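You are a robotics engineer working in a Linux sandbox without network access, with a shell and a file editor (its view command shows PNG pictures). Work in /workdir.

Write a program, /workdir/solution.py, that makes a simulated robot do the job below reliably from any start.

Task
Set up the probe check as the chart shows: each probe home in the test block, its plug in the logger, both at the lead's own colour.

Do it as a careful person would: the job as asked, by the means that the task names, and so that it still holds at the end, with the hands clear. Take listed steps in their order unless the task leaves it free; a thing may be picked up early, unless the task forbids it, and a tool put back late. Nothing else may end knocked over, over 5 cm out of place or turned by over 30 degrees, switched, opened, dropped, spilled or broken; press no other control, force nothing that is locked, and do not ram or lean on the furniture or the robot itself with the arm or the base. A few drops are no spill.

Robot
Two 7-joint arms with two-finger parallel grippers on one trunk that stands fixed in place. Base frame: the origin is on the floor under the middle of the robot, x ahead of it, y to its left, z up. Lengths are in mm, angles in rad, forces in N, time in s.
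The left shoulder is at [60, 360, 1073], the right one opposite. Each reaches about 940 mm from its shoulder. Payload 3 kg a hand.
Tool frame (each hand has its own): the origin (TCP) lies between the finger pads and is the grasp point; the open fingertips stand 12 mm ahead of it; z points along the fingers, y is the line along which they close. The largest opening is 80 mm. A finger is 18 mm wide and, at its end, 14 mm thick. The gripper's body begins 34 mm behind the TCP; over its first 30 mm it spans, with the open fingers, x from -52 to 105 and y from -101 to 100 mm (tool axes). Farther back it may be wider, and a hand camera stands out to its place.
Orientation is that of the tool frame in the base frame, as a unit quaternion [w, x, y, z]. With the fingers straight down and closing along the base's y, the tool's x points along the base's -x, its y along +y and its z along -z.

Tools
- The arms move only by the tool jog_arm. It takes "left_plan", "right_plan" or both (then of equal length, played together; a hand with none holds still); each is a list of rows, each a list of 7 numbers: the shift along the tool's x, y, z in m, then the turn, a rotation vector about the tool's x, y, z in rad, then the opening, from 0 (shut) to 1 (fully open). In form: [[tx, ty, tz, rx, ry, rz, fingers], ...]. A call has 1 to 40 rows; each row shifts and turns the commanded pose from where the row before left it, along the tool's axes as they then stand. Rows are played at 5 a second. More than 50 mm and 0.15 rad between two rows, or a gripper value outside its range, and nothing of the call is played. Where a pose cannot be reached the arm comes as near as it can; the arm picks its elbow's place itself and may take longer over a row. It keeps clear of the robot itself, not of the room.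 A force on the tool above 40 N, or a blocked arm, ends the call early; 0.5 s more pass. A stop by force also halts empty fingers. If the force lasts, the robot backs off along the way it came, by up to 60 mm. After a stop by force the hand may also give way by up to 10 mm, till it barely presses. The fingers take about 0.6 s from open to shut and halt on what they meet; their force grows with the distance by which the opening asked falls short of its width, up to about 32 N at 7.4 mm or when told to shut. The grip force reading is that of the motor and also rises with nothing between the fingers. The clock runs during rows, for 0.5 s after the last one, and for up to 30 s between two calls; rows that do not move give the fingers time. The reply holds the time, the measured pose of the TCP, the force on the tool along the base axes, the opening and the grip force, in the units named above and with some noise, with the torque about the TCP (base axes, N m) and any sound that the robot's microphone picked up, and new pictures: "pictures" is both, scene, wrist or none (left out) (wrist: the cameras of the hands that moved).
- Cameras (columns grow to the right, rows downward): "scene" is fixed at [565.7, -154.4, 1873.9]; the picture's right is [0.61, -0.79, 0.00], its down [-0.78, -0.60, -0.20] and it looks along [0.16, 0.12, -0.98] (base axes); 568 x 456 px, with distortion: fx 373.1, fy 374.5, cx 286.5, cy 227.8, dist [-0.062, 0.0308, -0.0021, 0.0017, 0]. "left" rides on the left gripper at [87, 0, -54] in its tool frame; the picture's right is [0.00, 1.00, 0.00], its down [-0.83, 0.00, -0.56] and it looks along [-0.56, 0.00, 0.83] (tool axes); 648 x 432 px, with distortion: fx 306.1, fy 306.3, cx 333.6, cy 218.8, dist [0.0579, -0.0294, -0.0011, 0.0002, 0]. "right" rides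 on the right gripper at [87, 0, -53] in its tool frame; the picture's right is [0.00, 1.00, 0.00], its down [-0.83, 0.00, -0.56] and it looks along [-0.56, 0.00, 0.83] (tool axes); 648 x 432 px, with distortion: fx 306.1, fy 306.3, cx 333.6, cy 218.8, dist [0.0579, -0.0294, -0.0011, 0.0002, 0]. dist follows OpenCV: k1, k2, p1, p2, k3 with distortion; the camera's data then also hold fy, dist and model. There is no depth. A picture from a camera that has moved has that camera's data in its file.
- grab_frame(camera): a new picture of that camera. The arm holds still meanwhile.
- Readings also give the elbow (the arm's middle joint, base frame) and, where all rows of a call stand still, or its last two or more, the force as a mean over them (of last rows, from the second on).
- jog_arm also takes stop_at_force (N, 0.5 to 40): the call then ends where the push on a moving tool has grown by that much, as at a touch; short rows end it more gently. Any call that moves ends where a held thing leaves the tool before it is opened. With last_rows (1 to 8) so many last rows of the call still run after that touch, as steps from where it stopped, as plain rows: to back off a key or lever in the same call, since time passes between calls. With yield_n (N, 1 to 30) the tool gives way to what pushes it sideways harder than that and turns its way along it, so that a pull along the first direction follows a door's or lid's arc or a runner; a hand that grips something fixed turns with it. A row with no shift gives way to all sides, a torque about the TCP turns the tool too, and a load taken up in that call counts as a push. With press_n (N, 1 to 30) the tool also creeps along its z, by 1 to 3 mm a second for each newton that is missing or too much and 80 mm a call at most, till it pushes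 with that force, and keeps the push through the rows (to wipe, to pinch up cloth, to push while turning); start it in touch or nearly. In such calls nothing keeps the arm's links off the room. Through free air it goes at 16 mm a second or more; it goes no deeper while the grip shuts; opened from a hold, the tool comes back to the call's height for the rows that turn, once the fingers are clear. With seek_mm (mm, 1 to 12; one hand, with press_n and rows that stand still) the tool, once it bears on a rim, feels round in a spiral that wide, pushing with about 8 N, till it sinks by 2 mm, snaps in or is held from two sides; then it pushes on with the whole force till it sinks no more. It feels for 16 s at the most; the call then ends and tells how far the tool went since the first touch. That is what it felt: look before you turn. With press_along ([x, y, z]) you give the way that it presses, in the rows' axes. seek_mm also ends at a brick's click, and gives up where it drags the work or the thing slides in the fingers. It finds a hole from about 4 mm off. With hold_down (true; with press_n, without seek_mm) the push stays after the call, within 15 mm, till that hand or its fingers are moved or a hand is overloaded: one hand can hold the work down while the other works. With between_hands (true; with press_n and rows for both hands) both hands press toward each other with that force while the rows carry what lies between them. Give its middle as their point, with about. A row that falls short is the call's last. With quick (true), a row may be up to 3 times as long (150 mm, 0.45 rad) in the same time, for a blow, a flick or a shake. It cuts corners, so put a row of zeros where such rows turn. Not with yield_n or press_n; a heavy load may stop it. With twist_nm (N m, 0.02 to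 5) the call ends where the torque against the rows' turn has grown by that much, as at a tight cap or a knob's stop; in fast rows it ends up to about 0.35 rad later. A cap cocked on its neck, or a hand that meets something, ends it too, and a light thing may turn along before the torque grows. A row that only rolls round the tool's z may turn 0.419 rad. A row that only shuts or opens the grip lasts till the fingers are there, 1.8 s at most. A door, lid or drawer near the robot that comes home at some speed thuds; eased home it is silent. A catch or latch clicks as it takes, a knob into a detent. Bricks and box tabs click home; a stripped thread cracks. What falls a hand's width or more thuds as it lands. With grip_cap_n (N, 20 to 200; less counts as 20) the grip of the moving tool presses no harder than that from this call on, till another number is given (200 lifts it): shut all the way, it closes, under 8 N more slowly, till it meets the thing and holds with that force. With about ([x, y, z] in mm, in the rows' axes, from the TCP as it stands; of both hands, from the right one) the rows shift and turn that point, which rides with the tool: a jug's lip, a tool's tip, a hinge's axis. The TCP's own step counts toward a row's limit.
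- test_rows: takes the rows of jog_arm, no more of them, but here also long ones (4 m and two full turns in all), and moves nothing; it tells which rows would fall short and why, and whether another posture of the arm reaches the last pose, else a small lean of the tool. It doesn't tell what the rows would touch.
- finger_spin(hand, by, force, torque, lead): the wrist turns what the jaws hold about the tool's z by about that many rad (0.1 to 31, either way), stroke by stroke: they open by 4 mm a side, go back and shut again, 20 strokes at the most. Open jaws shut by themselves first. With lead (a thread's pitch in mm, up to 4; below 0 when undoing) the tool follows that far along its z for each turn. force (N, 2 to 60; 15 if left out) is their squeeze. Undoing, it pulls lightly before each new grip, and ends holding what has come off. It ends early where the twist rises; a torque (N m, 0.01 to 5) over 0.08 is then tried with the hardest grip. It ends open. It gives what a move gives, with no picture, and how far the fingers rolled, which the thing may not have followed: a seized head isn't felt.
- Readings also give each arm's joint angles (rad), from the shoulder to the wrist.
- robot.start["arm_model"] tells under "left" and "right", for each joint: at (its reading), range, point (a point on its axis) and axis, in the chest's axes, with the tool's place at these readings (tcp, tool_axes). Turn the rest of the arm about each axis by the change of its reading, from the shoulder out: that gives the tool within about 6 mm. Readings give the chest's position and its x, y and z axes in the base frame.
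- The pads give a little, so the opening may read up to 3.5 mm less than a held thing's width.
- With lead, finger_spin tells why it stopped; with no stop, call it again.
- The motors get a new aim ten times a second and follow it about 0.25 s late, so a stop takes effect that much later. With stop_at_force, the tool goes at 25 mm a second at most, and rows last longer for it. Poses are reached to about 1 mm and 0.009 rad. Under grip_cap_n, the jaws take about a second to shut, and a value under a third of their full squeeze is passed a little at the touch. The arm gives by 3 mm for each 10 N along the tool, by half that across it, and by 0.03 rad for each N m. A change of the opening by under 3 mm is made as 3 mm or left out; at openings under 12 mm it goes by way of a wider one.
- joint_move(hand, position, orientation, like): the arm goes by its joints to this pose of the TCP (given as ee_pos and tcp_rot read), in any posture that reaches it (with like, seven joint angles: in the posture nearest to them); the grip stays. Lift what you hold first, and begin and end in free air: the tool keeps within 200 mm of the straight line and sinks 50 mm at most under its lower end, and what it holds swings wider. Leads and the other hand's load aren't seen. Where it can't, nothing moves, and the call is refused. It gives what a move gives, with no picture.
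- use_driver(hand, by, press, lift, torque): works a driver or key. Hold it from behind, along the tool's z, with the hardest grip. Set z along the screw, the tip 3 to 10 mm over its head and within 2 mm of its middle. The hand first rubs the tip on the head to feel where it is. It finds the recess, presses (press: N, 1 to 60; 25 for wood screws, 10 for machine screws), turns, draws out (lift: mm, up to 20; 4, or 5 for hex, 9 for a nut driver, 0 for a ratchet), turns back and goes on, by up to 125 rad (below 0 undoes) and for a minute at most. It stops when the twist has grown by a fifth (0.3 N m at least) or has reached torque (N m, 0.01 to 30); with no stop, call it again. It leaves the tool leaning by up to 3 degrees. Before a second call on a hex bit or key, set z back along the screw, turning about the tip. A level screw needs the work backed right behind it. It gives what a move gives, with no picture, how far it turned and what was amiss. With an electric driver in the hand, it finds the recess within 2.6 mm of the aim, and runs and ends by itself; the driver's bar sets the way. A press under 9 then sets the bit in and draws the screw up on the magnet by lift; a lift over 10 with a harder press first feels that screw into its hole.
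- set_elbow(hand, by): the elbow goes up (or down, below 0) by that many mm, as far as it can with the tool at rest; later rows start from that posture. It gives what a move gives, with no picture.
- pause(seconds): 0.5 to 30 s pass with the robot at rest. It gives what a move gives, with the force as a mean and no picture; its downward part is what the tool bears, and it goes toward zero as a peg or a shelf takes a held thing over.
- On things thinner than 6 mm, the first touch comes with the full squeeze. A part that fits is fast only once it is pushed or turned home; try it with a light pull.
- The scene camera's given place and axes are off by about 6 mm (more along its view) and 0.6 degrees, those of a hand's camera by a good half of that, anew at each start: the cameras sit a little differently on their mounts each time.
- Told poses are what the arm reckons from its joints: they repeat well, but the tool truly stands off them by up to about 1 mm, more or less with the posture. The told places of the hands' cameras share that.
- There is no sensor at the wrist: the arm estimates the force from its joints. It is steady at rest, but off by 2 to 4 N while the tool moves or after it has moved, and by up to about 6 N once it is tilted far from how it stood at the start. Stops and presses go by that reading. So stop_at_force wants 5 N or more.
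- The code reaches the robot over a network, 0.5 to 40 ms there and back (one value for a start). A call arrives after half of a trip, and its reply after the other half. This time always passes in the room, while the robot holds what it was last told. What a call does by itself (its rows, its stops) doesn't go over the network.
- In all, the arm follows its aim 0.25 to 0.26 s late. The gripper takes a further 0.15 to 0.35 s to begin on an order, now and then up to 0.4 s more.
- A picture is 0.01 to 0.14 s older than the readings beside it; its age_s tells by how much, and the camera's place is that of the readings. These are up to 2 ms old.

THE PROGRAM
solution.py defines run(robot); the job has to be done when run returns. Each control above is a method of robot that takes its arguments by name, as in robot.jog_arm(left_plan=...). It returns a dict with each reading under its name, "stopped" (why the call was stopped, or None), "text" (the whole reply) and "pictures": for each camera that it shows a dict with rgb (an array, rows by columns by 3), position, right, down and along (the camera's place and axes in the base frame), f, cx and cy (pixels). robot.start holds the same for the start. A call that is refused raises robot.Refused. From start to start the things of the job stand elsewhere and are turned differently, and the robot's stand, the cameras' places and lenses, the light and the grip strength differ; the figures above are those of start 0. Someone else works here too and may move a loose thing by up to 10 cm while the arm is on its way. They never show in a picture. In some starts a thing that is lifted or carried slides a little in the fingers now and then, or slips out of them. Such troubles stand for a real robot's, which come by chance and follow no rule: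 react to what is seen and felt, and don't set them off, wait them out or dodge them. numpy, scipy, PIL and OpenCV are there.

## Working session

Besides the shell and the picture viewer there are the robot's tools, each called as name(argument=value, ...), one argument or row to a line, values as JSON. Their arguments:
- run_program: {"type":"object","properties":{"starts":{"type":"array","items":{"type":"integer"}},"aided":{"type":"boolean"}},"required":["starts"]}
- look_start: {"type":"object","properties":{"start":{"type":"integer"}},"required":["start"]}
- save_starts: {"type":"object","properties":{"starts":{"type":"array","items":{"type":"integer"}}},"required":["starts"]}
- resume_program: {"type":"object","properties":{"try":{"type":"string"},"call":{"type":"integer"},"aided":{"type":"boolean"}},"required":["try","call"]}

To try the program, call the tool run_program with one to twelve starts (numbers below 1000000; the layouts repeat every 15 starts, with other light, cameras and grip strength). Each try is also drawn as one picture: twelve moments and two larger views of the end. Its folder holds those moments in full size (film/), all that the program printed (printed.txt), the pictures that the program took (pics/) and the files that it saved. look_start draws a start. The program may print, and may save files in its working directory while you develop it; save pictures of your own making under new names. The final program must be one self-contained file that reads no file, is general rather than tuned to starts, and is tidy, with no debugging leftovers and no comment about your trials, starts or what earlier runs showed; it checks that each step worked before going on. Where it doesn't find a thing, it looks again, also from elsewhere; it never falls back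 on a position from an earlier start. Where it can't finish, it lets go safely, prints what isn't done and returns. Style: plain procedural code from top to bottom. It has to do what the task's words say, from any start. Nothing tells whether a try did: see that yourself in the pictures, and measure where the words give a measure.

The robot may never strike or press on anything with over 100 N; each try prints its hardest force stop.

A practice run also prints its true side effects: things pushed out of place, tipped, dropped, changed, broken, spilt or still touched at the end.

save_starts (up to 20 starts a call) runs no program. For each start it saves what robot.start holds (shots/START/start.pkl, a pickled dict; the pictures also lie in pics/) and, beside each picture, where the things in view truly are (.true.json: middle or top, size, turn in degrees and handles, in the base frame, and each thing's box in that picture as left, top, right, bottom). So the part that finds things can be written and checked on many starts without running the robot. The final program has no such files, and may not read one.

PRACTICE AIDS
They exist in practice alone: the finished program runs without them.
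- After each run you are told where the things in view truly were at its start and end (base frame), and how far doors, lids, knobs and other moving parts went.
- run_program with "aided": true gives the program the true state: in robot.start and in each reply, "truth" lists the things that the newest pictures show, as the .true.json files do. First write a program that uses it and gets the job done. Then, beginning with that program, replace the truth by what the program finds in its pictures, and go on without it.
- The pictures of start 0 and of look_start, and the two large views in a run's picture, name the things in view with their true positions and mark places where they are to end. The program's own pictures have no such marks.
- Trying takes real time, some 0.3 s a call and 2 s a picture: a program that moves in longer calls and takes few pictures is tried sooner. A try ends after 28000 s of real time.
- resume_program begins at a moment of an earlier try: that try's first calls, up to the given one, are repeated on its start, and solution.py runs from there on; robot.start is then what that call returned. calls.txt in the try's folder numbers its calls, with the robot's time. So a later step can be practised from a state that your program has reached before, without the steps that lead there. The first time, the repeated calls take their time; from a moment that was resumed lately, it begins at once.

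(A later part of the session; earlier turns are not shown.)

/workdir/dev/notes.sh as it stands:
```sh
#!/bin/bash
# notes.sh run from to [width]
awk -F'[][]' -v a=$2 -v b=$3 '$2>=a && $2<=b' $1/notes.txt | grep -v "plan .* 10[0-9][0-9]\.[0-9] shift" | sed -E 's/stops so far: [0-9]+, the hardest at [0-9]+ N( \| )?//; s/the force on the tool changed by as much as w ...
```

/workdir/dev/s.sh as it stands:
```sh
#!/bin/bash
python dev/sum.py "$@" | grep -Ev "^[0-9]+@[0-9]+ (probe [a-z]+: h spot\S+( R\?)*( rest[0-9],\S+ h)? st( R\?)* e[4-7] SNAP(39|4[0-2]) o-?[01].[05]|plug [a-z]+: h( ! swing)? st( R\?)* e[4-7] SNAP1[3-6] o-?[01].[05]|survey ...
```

run_program(
  starts=[79,80,84,87,90,77,83,86,89,78,81,76],
)

```text
start 79: the program ran to its end; ended at 1512 s after 609 calls; force stops 1, the hardest at 40 N; side effects: none; picture: runs/026_start79/film.png
truly, at the start (base frame, mm): red lead middle [746.0, 356.0, 743.0]; red probe middle [722.0, 225.0, 747.0], turned -2.0 degrees; red plug middle [762.0, 244.0, 746.0], turned -2.0 degrees; blue lead middle [895.0, -388.0, 743.0]; blue probe middle [869.0, -258.0, 747.0], turned -177.0 degrees; blue plug middle [908.0, -276.0, 746.0], turned 3.0 degrees; green lead middle [591.0, 322.0, 743.0]; green probe middle [567.0, 191.0, 747.0], turned 179.0 degrees; green plug middle [610.0, 210.0, 746.0], turned -1.0 degrees; yellow lead middle [631.0, -406.0, 743.0]; yellow probe middle [664.0, -277.0, 747.0], turned 157.0 degrees; yellow plug middle [692.0, -310.0, 746.0], turned -23.0 degrees; white lead middle [846.0, 361.0, 743.0]; white probe middle [852.0, 228.0, 747.0], turned -168.0 degrees; white plug middle [889.0, 256.0, 746.0], turned 12.0 degrees; brown lead middle [817.0, -320.0, 743.0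]
truly, at the end (base frame, mm): red lead middle [647.0, 40.0, 794.0]; red probe middle [653.0, 95.0, 762.0], turned 94.0 degrees; red plug middle [708.0, 112.0, 820.0], turned -81.0 degrees; blue lead middle [600.0, 119.0, 775.0]; blue probe middle [655.0, 63.0, 762.0], turned 93.0 degrees; blue plug middle [714.0, 81.0, 820.0], turned 102.0 degrees; green lead middle [587.0, 69.0, 774.0]; green probe middle [655.0, 31.0, 762.0], turned -88.0 degrees; green plug middle [720.0, 49.0, 820.0], turned 100.0 degrees; yellow lead middle [600.0, 52.0, 775.0]; yellow probe middle [657.0, -1.0, 762.0], turned 93.0 degrees; yellow plug middle [726.0, 18.0, 820.0], turned 101.0 degrees; white lead middle [630.0, -91.0, 779.0]; white probe middle [660.0, -33.0, 762.0], turned 93.0 degrees; white plug middle [732.0, -14.0, 820.0], turned 99.0 degrees; brown lead middle [614.0, -108.0, 773.0]
All probes and plugs are home.

start 80: the program ran to its end; ended at 1515 s after 609 calls; force stops 1, the hardest at 40 N; side effects: none; picture: runs/026_start80/film.png
truly, at the start (base frame, mm): red lead middle [742.0, 376.0, 743.0]; red probe middle [723.0, 244.0, 747.0], turned 0.0 degrees; red plug middle [762.0, 264.0, 746.0], turned 0.0 degrees; blue lead middle [890.0, -357.0, 743.0]; blue probe middle [890.0, -223.0, 747.0], turned 172.0 degrees; blue plug middle [925.0, -249.0, 746.0], turned -8.0 degrees; green lead middle [558.0, 340.0, 743.0]; green probe middle [547.0, 206.0, 747.0], turned -176.0 degrees; green plug middle [587.0, 230.0, 746.0], turned 4.0 degrees; yellow lead middle [669.0, -358.0, 743.0]; yellow probe middle [650.0, -226.0, 747.0], turned -180.0 degrees; yellow plug middle [688.0, -246.0, 746.0], turned 0.0 degrees; white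 lead middle [827.0, 351.0, 743.0]; white probe middle [819.0, 218.0, 747.0], turned -174.0 degrees; white plug middle [859.0, 242.0, 746.0], turned 6.0 degrees; brown lead middle [730.0, -377.0, 743.0]
truly, at the end (base frame, mm): red lead middle [612.0, 153.0, 766.0]; red probe middle [657.0, 105.0, 762.0], turned 93.0 degrees; red plug middle [751.0, 122.0, 820.0], turned -128.0 degrees; blue lead middle [621.0, 120.0, 768.0]; blue probe middle [657.0, 73.0, 762.0], turned -87.0 degrees; blue plug middle [749.0, 90.0, 820.0], turned -93.0 degrees; green lead middle [610.0, 91.0, 770.0]; green probe middle [659.0, 41.0, 762.0], turned -89.0 degrees; green plug middle [746.0, 58.0, 820.0], turned 84.0 degrees; yellow lead middle [614.0, 69.0, 778.0]; yellow probe middle [660.0, 9.0, 762.0], turned 92.0 degrees; yellow plug middle [744.0, 26.0, 820.0], turned 89.0 degrees; white lead middle [631.0, -73.0, 778.0]; white probe middle [661.0, -23.0, 762.0], turned 92.0 degrees; white plug middle [742.0, -6.0, 820.0], turned -89.0 degrees; brown lead middle [618.0, -95.0, 772.0]
All probes and plugs are home.

start 84: the program ran to its end; ended at 1529 s after 603 calls; force stops 0; side effects: none; picture: runs/026_start84/film.png
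truly, at the start (base frame, mm): red lead middle [753.0, 358.0, 743.0]; red probe middle [727.0, 227.0, 747.0], turned -2.0 degrees; red plug middle [765.0, 245.0, 746.0], turned -178.0 degrees; blue lead middle [901.0, -375.0, 743.0]; blue probe middle [859.0, -248.0, 747.0], turned -170.0 degrees; blue plug middle [900.0, -262.0, 746.0], turned 10.0 degrees; green lead middle [571.0, 303.0, 743.0]; green probe middle [553.0, 171.0, 747.0], turned -179.0 degrees; green plug middle [595.0, 192.0, 746.0], turned 1.0 degrees; yellow lead middle [673.0, -354.0, 743.0]; yellow probe middle [650.0, -223.0, 747.0], turned -178.0 degrees; yellow plug middle [689.0, -242.0, 746.0], turned 2.0 degrees; white lead middle [780.0, 359.0, 745.0]; white probe middle [837.0, 229.0, 747.0], turned 27.0 degrees; white plug middle [847.0, 284.0, 746.0], turned 21.0 degrees; brown lead middle [746.0, -368.0, 743.0]
truly, at the end (base frame, mm): red lead middle [613.0, 168.0, 766.0]; red probe middle [653.0, 128.0, 762.0], turned 90.0 degrees; red plug middle [748.0, 124.0, 820.0], turned 90.0 degrees; blue lead middle [615.0, 144.0, 772.0]; blue probe middle [651.0, 96.0, 762.0], turned 88.0 degrees; blue plug middle [747.0, 92.0, 820.0], turned -94.0 degrees; green lead middle [608.0, 107.0, 775.0]; green probe middle [651.0, 64.0, 762.0], turned -93.0 degrees; green plug middle [746.0, 60.0, 820.0], turned -85.0 degrees; yellow lead middle [621.0, 90.0, 777.0]; yellow probe middle [650.0, 32.0, 762.0], turned 89.0 degrees; yellow plug middle [743.0, 29.0, 820.0], turned 90.0 degrees; white lead middle [603.0, -27.0, 781.0]; white probe middle [649.0, 0.0, 762.0], turned -91.0 degrees; white plug middle [744.0, -4.0, 820.0], turned -92.0 degrees; brown lead middle [606.0, -77.0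, 772.0]
All probes and plugs are home.

start 87: the program ran to its end; ended at 1538 s after 621 calls; force stops 0; side effects: none; picture: runs/026_start87/film.png
truly, at the start (base frame, mm): red lead middle [706.0, 295.0, 743.0]; red probe middle [729.0, 163.0, 747.0], turned 16.0 degrees; red plug middle [759.0, 195.0, 746.0], turned 18.0 degrees; blue lead middle [829.0, -405.0, 743.0]; blue probe middle [888.0, -286.0, 747.0], turned 147.0 degrees; blue plug middle [908.0, -324.0, 746.0], turned -35.0 degrees; green lead middle [552.0, 360.0, 743.0]; green probe middle [585.0, 231.0, 747.0], turned -157.0 degrees; green plug middle [615.0, 266.0, 746.0], turned 23.0 degrees; yellow lead middle [640.0, -409.0, 743.0]; yellow probe middle [653.0, -276.0, 747.0], turned 166.0 degrees; yellow plug middle [686.0, -305.0, 746.0], turned -14.0 degrees; white lead middle [832.0, 328.0, 743.0]; white probe middle [844.0, 195.0, 747.0], turned -166.0 degrees; white plug middle [880.0, 225.0, 746.0], turned 14.0 degrees; brown lead middle [750.0, -460.0, 743.0]
truly, at the end (base frame, mm): red lead middle [631.0, 107.0, 819.0]; red probe middle [659.0, 55.0, 762.0], turned -91.0 degrees; red plug middle [753.0, 62.0, 820.0], turned -94.0 degrees; blue lead middle [613.0, 42.0, 788.0]; blue probe middle [660.0, 23.0, 762.0], turned -87.0 degrees; blue plug middle [753.0, 30.0, 820.0], turned 90.0 degrees; green lead middle [611.0, 36.0, 791.0]; green probe middle [661.0, -9.0, 762.0], turned -90.0 degrees; green plug middle [753.0, -2.0, 820.0], turned -90.0 degrees; yellow lead middle [628.0, 15.0, 796.0]; yellow probe middle [661.0, -41.0, 762.0], turned 90.0 degrees; yellow plug middle [753.0, -34.0, 820.0], turned 90.0 degrees; white lead middle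 [638.0, -130.0, 776.0]; white probe middle [661.0, -72.0, 762.0], turned 91.0 degrees; white plug middle [753.0, -66.0, 820.0], turned 90.0 degrees; brown lead middle [625.0, -151.0, 771.0]
All probes and plugs are home.

start 90: the program crashed; ended at 2602 s after 1001 calls; force stops 4, the hardest at 78 N; side effects: pc block was pushed out of place; picture: runs/026_start90/film.png
truly, at the start (base frame, mm): red lead middle [753.0, 319.0, 743.0]; red probe middle [718.0, 191.0, 747.0], turned -7.0 degrees; red plug middle [759.0, 206.0, 746.0], turned -7.0 degrees; blue lead middle [903.0, -279.0, 743.0]; blue probe middle [884.0, -147.0, 747.0], turned -180.0 degrees; blue plug middle [922.0, -167.0, 746.0], turned 0.0 degrees; green lead middle [545.0, 278.0, 743.0]; green probe middle [570.0, 146.0, 747.0], turned -160.0 degrees; green plug middle [603.0, 180.0, 746.0], turned 20.0 degrees; yellow lead middle [681.0, -386.0, 743.0]; yellow probe middle [644.0, -258.0, 747.0], turned -170.0 degrees; yellow plug middle [685.0, -273.0, 746.0], turned -176.0 degrees; white lead middle [848.0, 341.0, 743.0]; white probe middle [881.0, 211.0, 747.0], turned -157.0 degrees; white plug middle [911.0, 247.0, 746.0], turned 23.0 degrees; brown lead middle [738.0, -379.0, 743.0]
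truly, at the end (base frame, mm): red lead middle [616.0, 208.0, 791.0]; red probe middle [605.0, 285.0, 762.0], turned -111.0 degrees; red plug middle [736.0, 106.0, 820.0], turned 113.0 degrees; blue lead middle [616.0, 180.0, 790.0]; blue probe middle [594.0, 255.0, 762.0], turned 67.0 degrees; blue plug middle [739.0, 74.0, 820.0], turned 92.0 degrees; green lead middle [626.0, 180.0, 795.0]; green probe middle [581.0, 225.0, 762.0], turned -114.0 degrees; green plug middle [740.0, 43.0, 820.0], turned -91.0 degrees; yellow lead middle [603.0, 127.0, 795.0]; yellow probe middle [565.0, 197.0, 762.0], turned 67.0 degrees; yellow plug middle [741.0, 10.0, 820.0], turned -88.0 degrees; white lead middle [582.0, 67.0, 795.0]; white probe middle [555.0, 167.0, 762.0], turned 67.0 degrees; white plug middle [742.0, -21.0, 820.0], turned 90.0 degrees; brown lead middle [575.0, 34.0, 785.0]
cap

start 77: the program ran to its end; ended at 1501 s after 600 calls; force stops 0; side effects: none; picture: runs/026_start77/film.png
truly, at the start (base frame, mm): red lead middle [763.0, 364.0, 743.0]; red probe middle [730.0, 234.0, 747.0], turned -6.0 degrees; red plug middle [770.0, 251.0, 746.0], turned -6.0 degrees; blue lead middle [832.0, -366.0, 743.0]; blue probe middle [826.0, -233.0, 747.0], turned 174.0 degrees; blue plug middle [862.0, -257.0, 746.0], turned -6.0 degrees; green lead middle [534.0, 311.0, 743.0]; green probe middle [550.0, 178.0, 747.0], turned -164.0 degrees; green plug middle [583.0, 209.0, 746.0], turned -164.0 degrees; yellow lead middle [630.0, -251.0, 743.0]; yellow probe middle [601.0, -121.0, 747.0], turned -176.0 degrees; yellow plug middle [641.0, -138.0, 746.0], turned 4.0 degrees; white lead middle [877.0, 364.0, 743.0]; white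 probe middle [862.0, 231.0, 747.0], turned -177.0 degrees; white plug middle [903.0, 254.0, 746.0], turned 3.0 degrees; brown lead middle [750.0, -361.0, 743.0]
truly, at the end (base frame, mm): red lead middle [608.0, 148.0, 766.0]; red probe middle [662.0, 106.0, 762.0], turned 92.0 degrees; red plug middle [743.0, 120.0, 820.0], turned 95.0 degrees; blue lead middle [622.0, 131.0, 768.0]; blue probe middle [662.0, 74.0, 762.0], turned 91.0 degrees; blue plug middle [744.0, 88.0, 820.0], turned 93.0 degrees; green lead middle [610.0, 88.0, 772.0]; green probe middle [662.0, 42.0, 762.0], turned -90.0 degrees; green plug middle [746.0, 56.0, 820.0], turned 90.0 degrees; yellow lead middle [622.0, 69.0, 778.0]; yellow probe middle [664.0, 10.0, 762.0], turned 91.0 degrees; yellow plug middle [747.0, 24.0, 820.0], turned 92.0 degrees; white lead middle [635.0, -76.0, 778.0]; white probe middle [664.0, -22.0, 762.0], turned 91.0 degrees; white plug middle [749.0, -8.0, 820.0], turned 93.0 degrees; brown lead middle [623.0, -97.0, 772.0]
All probes and plugs are home.

start 83: the program ran to its end; ended at 1487 s after 596 calls; force stops 0; side effects: none; picture: runs/026_start83/film.png
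truly, at the start (base frame, mm): red lead middle [744.0, 351.0, 743.0]; red probe middle [719.0, 220.0, 747.0], turned -3.0 degrees; red plug middle [758.0, 239.0, 746.0], turned -3.0 degrees; blue lead middle [844.0, -341.0, 743.0]; blue probe middle [843.0, -208.0, 747.0], turned 172.0 degrees; blue plug middle [878.0, -233.0, 746.0], turned -8.0 degrees; green lead middle [616.0, 230.0, 743.0]; green probe middle [573.0, 120.0, 747.0], turned 148.0 degrees; green plug middle [619.0, 114.0, 746.0], turned -32.0 degrees; yellow lead middle [642.0, -316.0, 743.0]; yellow probe middle [640.0, -183.0, 747.0], turned 173.0 degrees; yellow plug middle [675.0, -208.0, 746.0], turned -7.0 degrees; white lead middle [819.0, 362.0, 743.0]; white probe middle [855.0, 233.0, 747.0], turned -155.0 degrees; white plug middle [885.0, 270.0, 746.0], turned 25.0 degrees; brown lead middle [712.0, -388.0, 743.0]
truly, at the end (base frame, mm): red lead middle [621.0, 146.0, 764.0]; red probe middle [674.0, 94.0, 762.0], turned 92.0 degrees; red plug middle [754.0, 125.0, 820.0], turned 95.0 degrees; blue lead middle [626.0, 124.0, 767.0]; blue probe middle [675.0, 62.0, 762.0], turned 91.0 degrees; blue plug middle [756.0, 93.0, 820.0], turned 92.0 degrees; green lead middle [609.0, 55.0, 772.0]; green probe middle [676.0, 30.0, 762.0], turned -90.0 degrees; green plug middle [756.0, 60.0, 820.0], turned -89.0 degrees; yellow lead middle [625.0, 61.0, 774.0]; yellow probe middle [676.0, -2.0, 762.0], turned 91.0 degrees; yellow plug middle [756.0, 28.0, 820.0], turned 91.0 degrees; white lead middle [651.0, -80.0, 780.0]; white probe middle [677.0, -34.0, 762.0], turned 91.0 degrees; white plug middle [757.0, -4.0, 820.0], turned 90.0 degrees; brown lead middle [632.0, -98.0, 774.0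]
All probes and plugs are home.

start 86: the program ran to its end; ended at 1459 s after 590 calls; force stops 1, the hardest at 40 N; side effects: none; picture: runs/026_start86/film.png
truly, at the start (base frame, mm): red lead middle [746.0, 343.0, 743.0]; red probe middle [721.0, 211.0, 747.0], turned -2.0 degrees; red plug middle [761.0, 230.0, 746.0], turned -3.0 degrees; blue lead middle [838.0, -395.0, 743.0]; blue probe middle [813.0, -264.0, 747.0], turned -177.0 degrees; blue plug middle [852.0, -282.0, 746.0], turned 3.0 degrees; green lead middle [590.0, 240.0, 743.0]; green probe middle [568.0, 109.0, 747.0], turned 177.0 degrees; green plug middle [611.0, 127.0, 746.0], turned -3.0 degrees; yellow lead middle [612.0, -243.0, 743.0]; yellow probe middle [606.0, -108.0, 747.0], turned 162.0 degrees; yellow plug middle [636.0, -139.0, 746.0], turned -18.0 degrees; white lead middle [821.0, 380.0, 743.0]; white probe middle [796.0, 248.0, 747.0], turned 178.0 degrees; white plug middle [838.0, 267.0, 746.0], turned -2.0 degrees; brown lead middle [756.0, -369.0, 743.0]
truly, at the end (base frame, mm): red lead middle [614.0, 150.0, 766.0]; red probe middle [664.0, 105.0, 762.0], turned 91.0 degrees; red plug middle [747.0, 116.0, 820.0], turned 93.0 degrees; blue lead middle [619.0, 124.0, 769.0]; blue probe middle [663.0, 73.0, 762.0], turned 91.0 degrees; blue plug middle [747.0, 84.0, 820.0], turned 93.0 degrees; green lead middle [611.0, 83.0, 771.0]; green probe middle [664.0, 41.0, 762.0], turned -91.0 degrees; green plug middle [748.0, 52.0, 820.0], turned 90.0 degrees; yellow lead middle [617.0, 54.0, 771.0]; yellow probe middle [664.0, 9.0, 762.0], turned 89.0 degrees; yellow plug middle [749.0, 20.0, 820.0], turned 92.0 degrees; white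 lead middle [631.0, -74.0, 776.0]; white probe middle [665.0, -23.0, 762.0], turned 90.0 degrees; white plug middle [750.0, -12.0, 820.0], turned -87.0 degrees; brown lead middle [624.0, -99.0, 771.0]
All probes and plugs are home.

start 89: the program ran to its end; ended at 1498 s after 605 calls; force stops 0; side effects: none; picture: runs/026_start89/film.png
truly, at the start (base frame, mm): red lead middle [745.0, 396.0, 743.0]; red probe middle [718.0, 265.0, 747.0], turned -3.0 degrees; red plug middle [758.0, 283.0, 746.0], turned -3.0 degrees; blue lead middle [880.0, -293.0, 743.0]; blue probe middle [865.0, -161.0, 747.0], turned 178.0 degrees; blue plug middle [903.0, -182.0, 746.0], turned -2.0 degrees; green lead middle [576.0, 434.0, 743.0]; green probe middle [542.0, 305.0, 747.0], turned 174.0 degrees; green plug middle [586.0, 321.0, 746.0], turned -6.0 degrees; yellow lead middle [637.0, -354.0, 743.0]; yellow probe middle [649.0, -220.0, 747.0], turned 167.0 degrees; yellow plug middle [680.0, -251.0, 746.0], turned -16.0 degrees; white lead middle [858.0, 401.0, 743.0]; white probe middle [840.0, 269.0, 747.0], turned -178.0 degrees; white plug middle [882.0, 290.0, 746.0], turned 1.0 degrees; brown lead middle [735.0, -323.0, 743.0]
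truly, at the end (base frame, mm): red lead middle [638.0, 152.0, 812.0]; red probe middle [673.0, 152.0, 762.0], turned 97.0 degrees; red plug middle [752.0, 165.0, 820.0], turned 91.0 degrees; blue lead middle [638.0, 137.0, 816.0]; blue probe middle [674.0, 120.0, 762.0], turned 90.0 degrees; blue plug middle [751.0, 133.0, 820.0], turned 90.0 degrees; green lead middle [623.0, 117.0, 784.0]; green probe middle [673.0, 88.0, 762.0], turned 89.0 degrees; green plug middle [751.0, 101.0, 820.0], turned -91.0 degrees; yellow lead middle [628.0, 100.0, 791.0]; yellow probe middle [673.0, 56.0, 762.0], turned 90.0 degrees; yellow plug middle [751.0, 69.0, 820.0], turned 90.0 degrees; white lead middle [623.0, -10.0, 774.0]; white probe middle [673.0, 24.0, 762.0], turned 89.0 degrees; white plug middle [750.0, 37.0, 820.0], turned 88.0 degrees; brown lead middle [623.0, -45.0, 769.0]
All probes and plugs are home.

start 78: the program ran to its end; ended at 1436 s after 582 calls; force stops 0; side effects: none; picture: runs/026_start78/film.png
truly, at the start (base frame, mm): red lead middle [753.0, 487.0, 743.0]; red probe middle [720.0, 357.0, 747.0], turned -6.0 degrees; red plug middle [761.0, 373.0, 746.0], turned -6.0 degrees; blue lead middle [902.0, -289.0, 743.0]; blue probe middle [840.0, -171.0, 747.0], turned -160.0 degrees; blue plug middle [883.0, -178.0, 746.0], turned 19.0 degrees; green lead middle [564.0, 408.0, 743.0]; green probe middle [560.0, 275.0, 747.0], turned -172.0 degrees; green plug middle [599.0, 300.0, 746.0], turned 7.0 degrees; yellow lead middle [608.0, -260.0, 743.0]; yellow probe middle [650.0, -133.0, 747.0], turned 154.0 degrees; yellow plug middle [676.0, -168.0, 746.0], turned -26.0 degrees; white lead middle [872.0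, 484.0, 743.0]; white probe middle [813.0, 365.0, 747.0], turned 160.0 degrees; white plug middle [860.0, 369.0, 746.0], turned -20.0 degrees; brown lead middle [760.0, -302.0, 743.0]
truly, at the end (base frame, mm): red lead middle [620.0, 248.0, 766.0]; red probe middle [666.0, 201.0, 762.0], turned 90.0 degrees; red plug middle [760.0, 219.0, 820.0], turned 89.0 degrees; blue lead middle [639.0, 222.0, 770.0]; blue probe middle [665.0, 169.0, 762.0], turned -91.0 degrees; blue plug middle [758.0, 187.0, 820.0], turned -91.0 degrees; green lead middle [620.0, 191.0, 771.0]; green probe middle [665.0, 137.0, 762.0], turned -92.0 degrees; green plug middle [757.0, 155.0, 820.0], turned 87.0 degrees; yellow lead middle [627.0, 166.0, 773.0]; yellow probe middle [663.0, 105.0, 762.0], turned -90.0 degrees; yellow plug middle [755.0, 123.0, 820.0], turned 89.0 degrees; white lead middle [640.0, 24.0, 779.0]; white probe middle [664.0, 73.0, 762.0], turned 89.0 degrees; white plug middle [753.0, 91.0, 820.0], turned 86.0 degrees; brown lead middle [621.0, 5.0, 774.0]
All probes and plugs are home.

start 81: the program ran to its end; ended at 1511 s after 612 calls; force stops 0; side effects: none; picture: runs/026_start81/film.png
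truly, at the start (base frame, mm): red lead middle [738.0, 326.0, 743.0]; red probe middle [722.0, 194.0, 747.0], turned 0.0 degrees; red plug middle [760.0, 215.0, 746.0], turned -180.0 degrees; blue lead middle [809.0, -398.0, 743.0]; blue probe middle [818.0, -265.0, 747.0], turned 169.0 degrees; blue plug middle [853.0, -294.0, 746.0], turned 167.0 degrees; green lead middle [593.0, 251.0, 743.0]; green probe middle [564.0, 121.0, 747.0], turned 177.0 degrees; green plug middle [607.0, 139.0, 746.0], turned -3.0 degrees; yellow lead middle [652.0, -420.0, 743.0]; yellow probe middle [650.0, -287.0, 747.0], turned 173.0 degrees; yellow plug middle [686.0, -312.0, 746.0], turned -7.0 degrees; white lead middle [800.0, 344.0, 743.0]; white probe middle [807.0, 210.0, 747.0], turned -166.0 degrees; white plug middle [843.0, 240.0, 746.0], turned 14.0 degrees; brown lead middle [761.0, -402.0, 743.0]
truly, at the end (base frame, mm): red lead middle [691.0, -3.0, 801.0]; red probe middle [683.0, 49.0, 762.0], turned 90.0 degrees; red plug middle [753.0, 61.0, 820.0], turned 106.0 degrees; blue lead middle [662.0, 81.0, 776.0]; blue probe middle [683.0, 17.0, 762.0], turned 89.0 degrees; blue plug middle [754.0, 29.0, 820.0], turned 91.0 degrees; green lead middle [623.0, 31.0, 770.0]; green probe middle [681.0, -15.0, 762.0], turned -92.0 degrees; green plug middle [755.0, -3.0, 820.0], turned 91.0 degrees; yellow lead middle [624.0, 7.0, 780.0]; yellow probe middle [681.0, -47.0, 762.0], turned 89.0 degrees; yellow plug middle [755.0, -35.0, 820.0], turned 92.0 degrees; white lead middle [635.0, -127.0, 782.0]; white probe middle [680.0, -79.0, 762.0], turned 89.0 degrees; white plug middle [755.0, -67.0, 820.0], turned 90.0 degrees; brown lead middle [637.0, -155.0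, 769.0]
All probes and plugs are home.

start 76: the program ran to its end; ended at 1505 s after 602 calls; force stops 0; side effects: none; picture: runs/026_start76/film.png
truly, at the start (base frame, mm): red lead middle [738.0, 347.0, 743.0]; red probe middle [732.0, 214.0, 747.0], turned 5.0 degrees; red plug middle [768.0, 238.0, 746.0], turned 5.0 degrees; blue lead middle [797.0, -369.0, 743.0]; blue probe middle [830.0, -240.0, 747.0], turned 158.0 degrees; blue plug middle [858.0, -273.0, 746.0], turned -22.0 degrees; green lead middle [562.0, 364.0, 743.0]; green probe middle [567.0, 231.0, 747.0], turned -169.0 degrees; green plug middle [604.0, 259.0, 746.0], turned 11.0 degrees; yellow lead middle [664.0, -366.0, 743.0]; yellow probe middle [640.0, -235.0, 747.0], turned -176.0 degrees; yellow plug middle [679.0, -253.0, 746.0], turned 4.0 degrees; white lead middle [895.0, 376.0, 743.0]; white probe middle [846.0, 252.0, 747.0], turned 165.0 degrees; white plug middle [893.0, 261.0, 746.0], turned -15.0 degrees; brown lead middle [723.0, -389.0, 743.0]
truly, at the end (base frame, mm): red lead middle [613.0, 144.0, 767.0]; red probe middle [666.0, 112.0, 762.0], turned 91.0 degrees; red plug middle [744.0, 102.0, 820.0], turned 91.0 degrees; blue lead middle [620.0, 123.0, 770.0]; blue probe middle [666.0, 80.0, 762.0], turned 90.0 degrees; blue plug middle [742.0, 70.0, 820.0], turned 91.0 degrees; green lead middle [613.0, 86.0, 773.0]; green probe middle [667.0, 48.0, 762.0], turned -91.0 degrees; green plug middle [743.0, 38.0, 820.0], turned 89.0 degrees; yellow lead middle [614.0, 58.0, 777.0]; yellow probe middle [667.0, 16.0, 762.0], turned 90.0 degrees; yellow plug middle [742.0, 6.0, 820.0], turned 90.0 degrees; white lead middle [618.0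, -72.0, 777.0]; white probe middle [666.0, -16.0, 762.0], turned 90.0 degrees; white plug middle [741.0, -26.0, 820.0], turned -90.0 degrees; brown lead middle [610.0, -96.0, 770.0]
All probes and plugs are home.
```

```bash
cd /workdir && W=330 dev/s.sh runs/026* | cut -c1-420 | head -150
```

```text
## runs/026_start76
268@683 probe blue: h spot[652,216],2.7 rest5,572,-22 h ! aside 44.0 [-5. 15. 0. h st e6 SNAP40 o0.0
510@1274 plug yellow: h ! aside 67.0 [-9. 15. 0. h st e5 SNAP15 o0.0
## runs/026_start77
55@159 probe yellow: h h spot[598,202],2.1 rest3,572,-40 h st e5 SNAP40 o-1.0
374@962 plug white: h ! aside 137.0 [10. 15. 0. h st e5 SNAP16 o0.0
534@1337 plug yellow: h ! aside 62.0 [-3. 14. 0. h st e5 SNAP15 o-0.5
## runs/026_start78
361@909 plug blue: h ! aside 129.0 [ 9. -15. 0. h ! swing st e5 SNAP15 o-0.5
## runs/026_start79
55@154 probe green: h spot[586,278],1.4 st e6 F4083 SNAP40 o0.0
377@955 plug white: h ! aside 47.0 [ -8. -13. 0. h st e5 SNAP15 o0.0
514@1275 plug yellow: h ! aside 95.0 [ 0. -44. 0. h st e5 SNAP15 o0.0
## runs/026_start80
143@381 probe purple: h spot[598,-264],1.0 rest2,566,-76 h st e7 F40186 SNAP41 o-1.0
321@810 probe blue: h spot[658,210],2.6 rest43,590,146 h st e6 SNAP40 o0.5
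377@960 plug blue: h ! aside 33.0 [12. -5. 0. h ! swing st e6 SNAP16 o-0.5
411@1042 plug white: h ! aside 185.0 [ -0. -24. 0. h st e5 SNAP16 o-1.0
## runs/026_start81
374@942 plug blue: h ! aside 51.0 [10. 12. 0. h ! swing st e5 SNAP15 o-0.5
485@1203 plug yellow: h ! aside 197.0 [-15. 45. 0. h st e4 SNAP14 o0.0
524@1293 plug purple: h st e5 SNAP17 o-0.5
## runs/026_start83
556@1382 plug green: h ! aside 180.0 [12. 20. 0. h st e5 SNAP15 o-0.5
## runs/026_start84
267@685 probe white: h h spot[664,-186],2.4 rest3,560,2 h st e6 SNAP40 o-1.0
318@816 probe blue: h spot[666,202],5.8 rest7,560,110 h ! aside 47.0 [15. 4. 0. h st e6 SNAP41 o0.0
487@1240 plug yellow: h ! aside 51.0 [-1. 17. 0. h st e5 SNAP14 o1.0
## runs/026_start86
219@547 probe red: h spot[602,350],0.3 st e6 F40248 SNAP46 o-1.0
551@1359 plug green: h ! aside 55.0 [-2. 19. 0. h st e5 SNAP15 o0.0
## runs/026_start87
55@154 probe purple: h spot[590,-270],3.2 reach63 st e6 SNAP41 o0.0
93@252 probe green: h spot[562,236],5.2 st e6 no31 ! deep 24.0 e7 SNAP40 o-1.0
198@491 probe red: h ! aside 76.0 [ 2. 15. 0. h ! refused False 17.3 h spot[630,308],0.3 st e6 SNAP41 o-0.5
290@706 probe white: h spot[638,-230],4.2 rest11,554,-46 h st e6 SNAP41 o-1.0
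448@1107 plug brown: h st e6 SNAP17 o-1.0
501@1231 plug yellow: h rest2,608,200 h st e5 SNAP15 o0.0
## runs/026_start89
104@281 probe green: h h spot[610,388],2.7 h spot[614,334],0.7 st e6 SNAP39 o0.5
329@828 probe blue: h spot[644,224],5.0 rest9,566,26 h ! aside 50.0 [-10. 13. 0. h st e6 SNAP41 o-1.0
## runs/026_start90
267@676 probe blue: h spot[814,-370],2.0 h spot[660,208],2.1 rest5,560,-40 h st e5 SNAP40 o-0.5
387@994 plug white: h ! aside 166.0 [-10. -14. 0. h st e5 SNAP15 o-0.5
524@1310 plug yellow: h F40530 ! refused False 3.5 reach541 THUD546 THUD548 h spot[836,304],7.2 reach581 h spot[594,408],6.2 reach621 h h spot[684,264],10.1 reach662 h spot[594,400],7.3 h h h h spot[594,392],8.5 h spot[742,276],2.5 h h spot[798,228],3.4 reach760 h spot[834,276],6.8 F40786 THUD793 h st e5 SNAP15
816@2087 plug green: h ! aside 228.0 [-22. 17. 0. F40831 ! refused False 0.0 h spot[822,260],3.7 h rest6,740,248 h st e5 SNAP16 o-0.5
887@2292 plug orange: h ! aside 130.0 [-17. -7. 0. h ! refused False 2.4 h spot[554,-12],23.2 h ! aside 126.0 [-17. -5. 0. F40933 h ! refused False 2.9 h h h spot[552,-12],24.7 h ! aside 252.0 [ -3. -42. 0. H? ! refused False 15.7 h ! aside 211.0 [ -2. -40. 0. ! refused False 7.3
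```

View /workdir/runs/026_start90/film.png

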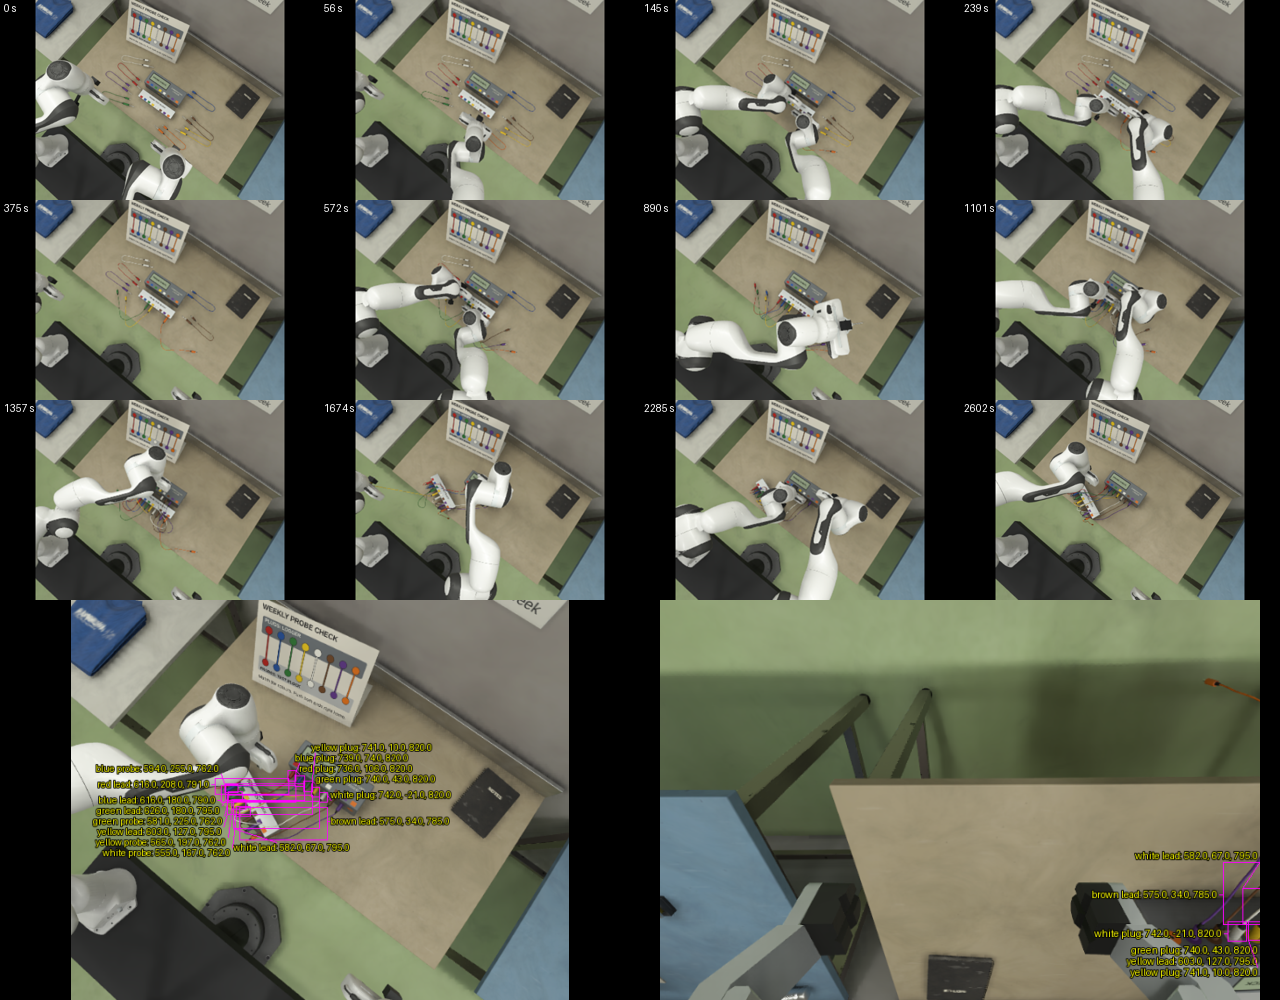

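```bash
cd /workdir && dev/notes.sh runs/026_start90 524 585 260; python dev/sum.py runs/026_start90 | cut -c1-200 | head -20
```

```text
[524] r 1310.4 [725.2 -86.8 880.8] [1.8 11.7 0.] err [-0.4 -0.7 -0.4] F [0.8, -0.2, -1.2] o 50.0 
[524] row (([0.04, -0.25, -0.02, -0.]), 242)
[524] in socket purple plug 0.5 [0. 0.] [741.69 -85.74 819.4] 0.87
[524] ===== plug yellow 1310.4
[524] plan left 0.6 shift -2.5 slant 0 [42. 12. 0.] open 23 depth 8.4 room 10 spare 158 True
[524] plan right 17.2 shift -2.5 slant 0 [42. 12. 0.] open 23 depth 8.4 room 10 spare 72 True
[525] r 1317.0 [390.5 -450.5 1029.6] [0.1 0.3 0.3] err [0.5 -0.5 -0.4] F [-0.8, 1.0, -1.3] o 50.0 
[526] l 1320.4 [579. 174.6 837.7] [42. 12.1 -0.1] err [0.4 0.5 -0.1] F [0.5, 0.8, 1.4] o 30.0 
[526] hover [598.21 189.26 746.4 0.68 0.]
[526] plan left 5.0 shift -2.5 slant 0 [39. 18. 0.] open 23 depth 9.2 room 11 spare 169 True
[526] plan right 21.5 shift -2.5 slant 0 [39. 18. 0.] open 23 depth 9.2 room 11 spare 85 True
[526] crowd 191.0 ['red', 'orange']
[527] l 1325.0 [578.8 174.3 812.1] [38.9 17.9 -0.2] err [-0.8 -0. -0.2] F [2.7, 1.6, 2.1] o 23.0 
[528] l 1326.3 [588.9 182.4 776.] [38.7 18. 0.3] err [0.2 0.7 -0.1] F [4.7, 1.0, -1.7] o 23.0 
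[529] l 1328.0 [594.6 185.3 756.2] [38.7 18. 0.3] err [0.6 -0.6 1.] F [5.0, 0.4, 2.9] o 23.4 
[530] l 1329.1 [595.4 184.5 758.1] [38.9 18.2 -0.4] err F [9.1, -1.7, 7.4] o 3.5 stopped in row 1 (left hand): the force on the tool passed its limit at 78 N (the readings are from after the stop); the commanded pose is now the measured one
[530] ! refused False 3.5
[531] l 1336.3 [597. 182.5 759.7] [39. 18.2 -1.] err F [1.8, 1.7, 3.0] o 23.2 
[532] l 1337.6 [580.9 176.6 803.1] [38.7 18.2 0.2] err [-3.4 3.3 -4.1] F [0.7, 0.7, 0.5] o 23.2 
[532] plan left 0.7 shift -2.5 slant -15 [24. 12. 0.] open 28 depth 8.4 room 18 spare 214 True
[532] plan right 17.4 shift -2.5 slant -15 [24. 12. 0.] open 28 depth 8.4 room 18 spare 67 True
[533] l 1342.8 [608.7 188.9 939.8] [0.2 -10.2 0.] err [0.5 -0.4 -0.2] F [1.1, 0.9, -1.7] o 23.2 
[534] l 1344.6 [608.5 188.8 939.7] [0.1 -10.2 0.] err F [1.1, 1.6, -0.7] o 80.0 
[535] l 1346.3 [620.9 206.7 969.9] [0.1 -10.2 -0.1] err [0.9 -0.1 -0.1] F [3.7, 0.7, 0.4] o 79.9 
[536] l 1347.5 [620.6 206.7 969.6] [0.1 -10.2 0.] err F [3.9, 0.4, 0.8] o 80.0 
[537] l 1349.5 [749.3 244.6 968.2] [-0.1 -10.1 -0.2] err [-0.7 -2.2 -1.8] F [-1.4, -4.3, -4.0] o 78.8 
[538] l 1350.7 [749.5 244.7 968.7] [-0.1 -9.8 -0.2] err F [-2.5, -4.3, -3.7] o 78.8 
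[539] l 1353.4 [580.7 29.5 941.7] [0.1 -10. 0.4] err [0.7 2.7 1.7] F [2.2, 1.9, 0.3] o 80.0 
[540] l 1354.5 [580.6 29.2 942.] [0.1 -10. 0.2] err F [2.3, 1.4, 0.6] o 80.0 
[541] l 1357.1 [750.8 47.2 999.1] [0.1 -10. 0.] err [-9.2 0.4 -0.9] F [2.1, 1.9, 3.7] o 80.0 left hand out of reach, approached as far as the arm can: row 6 (row 6: the arm is stretched; short by 9.0 mm and 0.0 rad) | 
[542] l 1358.2 [750.7 47.5 999.5] [0.1 -10. 0.1] err F [2.1, 1.8, 3.8] o 80.0 
[543] l 1362.3 [660.1 283.9 939.] [-71.1 -9.8 -0.3] err [0.1 -2.9 -1.] F [-0.8, -4.5, -2.2] o 79.3 
[544] l 1363.4 [659.7 284.6 938.1] [-71. -9.9 -0.4] err F [0.8, -3.7, -1.7] o 79.3 
[545] l 1366.4 [658.1 435.9 999.6] [0.3 -9.8 -0.3] err [-1.9 -0.9 -0.4] F [0.7, -4.3, -3.3] o 78.7 
[546] l 1367.5 [658.1 435.8 999.5] [0.2 -9.8 -0.2] err F [0.8, -4.4, -3.5] o 78.7 heard: thud | 
[547] l 1370.0 [391.1 449.3 1029.3] [-0.1 0.3 -0.3] err [1.1 -0.7 -0.7] F [5.4, -2.3, -3.7] o 78.8 
[548] l 1372.0 [391.8 448.6 1029.3] [-0.1 0.6 -0.3] err F [0.2, 1.7, 1.2] o 80.0 heard: thud | 
[548] ! posture 0.618 -0.152
[549] r 1374.3 [620. -233. 969.7] [-0.3 -9.9 -0.3] err [0. 0.2 -0.3] F [0.0, 0.4, -1.6] o 50.0 
[550] r 1375.9 [619.9 -233. 969.7] [-0.3 -9.9 -0.3] err F [0.1, 0.0, -0.8] o 80.0 
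[551] r 1377.6 [749.6 -272.8 969.8] [0.1 -10.3 0.2] err [-0.4 0.4 -0.2] F [1.0, 0.9, -1.1] o 80.0 
[552] r 1378.7 [749.9 -272.9 969.4] [0.1 -10.2 0.2] err F [1.2, 0.6, -0.4] o 80.0 
[553] r 1381.2 [579.7 -53.6 940.5] [0. -10.1 0.1] err [-0.3 -0.4 0.5] F [0.8, -0.6, -1.2] o 80.0 
[554] r 1382.3 [579.9 -53.6 940.3] [0.1 -10.2 0.2] err F [0.0, -0.2, -1.4] o 80.0 
[555] r 1384.5 [759.2 -73.3 1000.7] [-0. -9.9 -0.2] err [-0.8 -0.1 0.7] F [-0.4, -0.7, -2.2] o 80.0 
[556] r 1385.7 [759. -73.2 1001.] [-0. -9.9 -0.2] err F [0.0, -0.4, -1.6] o 80.0 
[557] r 1389.0 [660.6 -313. 940.4] [70.2 -9.7 -0.3] err [0.6 0.2 0.4] F [0.9, 1.5, -2.4] o 80.0 
[558] r 1390.2 [660.4 -313.1 939.6] [69.9 -9.8 -0.3] err F [0.8, 0.6, -1.6] o 80.0 
[559] r 1393.1 [660.2 -463.2 1000.] [-0.3 -10.1 -0.3] err [0.2 -0. 0.] F [0.7, 2.4, -1.4] o 80.0 
[560] r 1394.2 [660.2 -463. 999.9] [-0. -10.1 -0.2] err F [1.1, 2.0, -1.1] o 80.0 
[561] r 1396.5 [390.3 -450.5 1030.3] [0.2 0.2 0.2] err [0.3 -0.5 0.3] F [2.0, 0.4, -0.9] o 80.0 
[562] l 1398.9 [598.1 189.4 970.5] [0.4 -9.9 0.1] err [-0.1 0.1 0.5] F [2.2, 2.9, 0.7] o 80.0 
[563] l 1400.0 [597.9 190. 970.4] [0.3 -9.8 0.] err F [2.7, 3.1, 0.8] o 80.0 
[563] plan left 86.3 shift 0.0 slant -45 [-89. 0. 0.] open 40 depth 11.0 room 38 spare 174 False
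[563] plan left 69.1 shift 0.0 slant 0 [-37. 0. 0.] open 15 depth 11.0 room 38 spare 161 False
[563] plan left 110.0 shift 0.0 slant 0 [-47. 0. 0.] open 15 depth 11.0 room 38 spare 187 False
[563] plan right 1114.0 shift 0.0 slant 0 [-47. 0. 0.] open 15 depth 11.0 room 38 spare -95 False
[563] plan left 3.2 shift 0.0 slant 0 [-30. 0. 0.] open 20 depth 11.0 room 38 spare 146 False
[563] plan left 11.2 shift 0.0 slant 15 [-68. 0. 0.] open 20 depth 11.0 room 38 spare 306 False
[563] plan right 19.1 shift 0.0 slant 0 [97. 24. 0.] open 15 depth 14.9 room 10 spare 25 False
[563] plan left 106.5 shift 0.0 slant 0 [-42. 0. 0.] open 15 depth 11.0 room 38 spare 199 False
[563] plan right 1110.5 shift 0.0 slant 0 [-42. 0. 0.] open 15 depth 11.0 room 38 spare -95 False
[563] plan left 101.6 shift 0.0 slant 0 [-49. 0. 0.] open 15 depth 11.0 room 38 spare 215 False
[563] plan right 1105.6 shift 0.0 slant 0 [-49. 0. 0.] open 15 depth 11.0 room 38 spare -96 False
[563] plan left 2.5 shift 0.0 slant -15 [-30. 0. 0.] open 25 depth 11.0 room 38 spare 129 False
[563] plan left 9.6 shift 0.0 slant -45 [37. 0. 0.] open 40 depth 11.0 room 38 spare 218 False
[563] plan right 17.5 shift 0.0 slant -45 [37. 18. 0.] open 40 depth 13.9 room 19 spare 13 False
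[563] plan left 2.4 shift 0.0 slant 0 [0. 0. 0.] open 20 depth 11.0 room 25 spare 113 False
[563] plan left 2.5 shift 0.0 slant 15 [-101. 0. 0.] open 25 depth 11.0 room 38 spare 303 False
[563] plan right 15.9 shift 0.0 slant 15 [79. 24. 0.] open 25 depth 14.9 room 10 spare 10 False
[563] plan left 1.2 shift 0.0 slant 0 [35. 0. 0.] open 20 depth 11.0 room 38 spare 233 False
[564] l 1412.7 [558.1 355.3 838.3] [34.6 -0.3 -0.] err [-0.5 0.3 0.3] F [0.5, 2.4, 1.2] o 29.8 
[564] hover [549.71 364. 742. 0.71 0.]
[564] plan left 1.4 shift 0.0 slant 0 [40. 0. 0.] open 20 depth 11.0 room 38 spare 219 False
[564] slack 25.0 343.0 368.0
[564] spot [836. 304. 743.] 7.2
[565] l 1415.2 [550.2 364. 810.6] [40.3 0.3 -0.1] err [0.5 0. -0.4] F [2.0, 1.9, 0.6] o 19.8 
[566] l 1416.6 [549.5 364.4 773.8] [40.4 -0.2 0.4] err [-0.2 0.4 0.8] F [2.8, 1.0, 0.7] o 19.3 
[567] l 1418.2 [549.4 365. 757.5] [40.3 -0.2 -0.5] err [-0.3 1. 6.5] F [1.0, 2.2, 2.9] o 19.4 stopped in row 6 (left hand): TOUCH
[568] l 1420.4 [549.6 364.1 758.4] [40.2 0. 0.1] err [0.2 -0.9 0.1] F [-1.1, 0.8, 4.3] o 2.5 
[569] l 1427.0 [621.4 347.7 819.1] [40.9 -0.1 0.3] err [-214.6 43.7 56.1] F [-0.2, -0.4, -1.4] o 2.2 stopped in row 30 (left hand): TOUCH
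[570] l 1428.1 [621.5 347.7 819.1] [40.9 -0.1 0.3] err F [0.2, -0.4, -1.2] o 2.2 
[571] l 1429.6 [622.3 349.5 819.9] [40.9 -0.1 0.3] err F [2.2, 2.5, -0.6] o 20.2 
[572] l 1431.0 [622.7 348.9 869.1] [40.7 -0.1 0.3] err [0.1 -0.5 -0.8] F [1.8, 2.2, 0.1] o 20.2 
[573] l 1433.2 [726.6 246.7 940.9] [0. -9.9 0.] err [-0.5 0.1 0.9] F [0.6, -0.2, 1.2] o 20.2 
[574] l 1435.2 [726.5 246.8 940.5] [-0. -9.9 -0.1] err F [0.3, 0.0, 1.1] o 79.4 
[575] l 1437.2 [619.7 206.6 970.1] [0. -9.8 0.] err [-0.3 -0.2 0.1] F [1.9, 0.9, 1.3] o 79.4 
[576] l 1438.3 [620.1 206.9 969.6] [0. -9.9 0.] err F [1.8, 1.4, 0.4] o 79.6 
[577] l 1440.3 [750.2 247.6 970.6] [-0. -10. -0.1] err [0.2 0.8 0.6] F [2.1, 0.4, -0.5] o 79.4 
[578] l 1441.4 [749.9 247.2 970.2] [-0. -9.9 -0.1] err F [2.0, 0.6, -0.7] o 79.4 
[579] l 1443.9 [579.7 26.6 940.5] [0.1 -10.2 0.2] err [-0.3 -0.2 0.5] F [3.0, 3.1, 1.9] o 79.6 
[580] l 1445.0 [579.5 26.7 940.3] [0.1 -10.2 0.2] err F [2.7, 2.8, -0.4] o 79.6 
[581] l 1447.8 [750.4 47.1 999.] [0.2 -10.2 0.1] err [-9.6 0.3 -1.] F [0.3, 1.7, 0.5] o 79.9 left hand out of reach, approached as far as the arm can: row 6 (row 6: the arm is stretched; short by 10.0 mm and 0.0 rad) | 
[582] l 1449.0 [750.4 47.2 998.5] [0.1 -10.2 0.1] err F [0.4, 1.4, 0.8] o 79.8 
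[583] l 1452.8 [661. 287.1 941.1] [-70.4 -9.7 0.4] err [1. 0.3 1.1] F [2.2, 0.7, 1.6] o 79.7 
[584] l 1453.9 [661.3 286.5 940.3] [-70.1 -9.6 0.4] err F [2.0, 1.6, 1.2] o 79.7 
[585] l 1457.5 [660. 437.5 999.6] [0.2 -10.3 -0.1] err [0. 0.7 -0.4] F [0.9, 2.9, 0.2] o 79.7 
## runs/026_start90
19@64 probe orange: h spot[594,-370],0.4 st e5 SNAP41 o-1.0
56@155 probe green: h spot[590,280],1.3 st e5 SNAP40 o-0.5
93@246 probe yellow: h spot[592,186],2.3 rest2,566,-10 h st e5 SNAP40 o-0.5
142@369 probe purple: h spot[594,-268],1.0 rest2,566,-94 h st e5 SNAP40 o-0.5
194@502 probe brown: h spot[664,-284],0.9 st e6 SNAP40 o-1.0
230@585 probe red: h spot[594,344],0.4 st e6 SNAP41 o-1.0
267@676 probe blue: h spot[814,-370],2.0 h spot[660,208],2.1 rest5,560,-40 h st e5 SNAP40 o-0.5
330@848 probe white: h spot[654,-214],2.2 rest2,566,-34 h st e6 SNAP40 o-1.0
381@972 survey :
387@994 plug white: h ! aside 166.0 [-10. -14. 0. h st e5 SNAP15 o-0.5
420@1066 plug blue: h ! swing st e6 SNAP16 o-0.5
446@1130 plug red: h ! swing st e5 SNAP16 o-0.5
471@1190 plug brown: h st e5 SNAP16 o-0.5
499@1254 plug purple: h st e5 SNAP15 o0.5
524@1310 plug yellow: h F40530 ! refused False 3.5 reach541 THUD546 THUD548 h spot[836,304],7.2 reach581 h spot[594,408],6.2 reach621 h h spot[684,264],10.1 reach662 h spot[594,400],7.3 h h h h spot[5
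816@2087 plug green: h ! aside 228.0 [-22. 17. 0. F40831 ! refused False 0.0 h spot[822,260],3.7 h rest6,740,248 h st e5 SNAP16 o-0.5
887@2292 plug orange: h ! aside 130.0 [-17. -7. 0. h ! refused False 2.4 h spot[554,-12],23.2 h ! aside 126.0 [-17. -5. 0. F40933 h ! refused False 2.9 h h h spot[552,-12],24.7 h ! aside 252.0 [ -3. -
```

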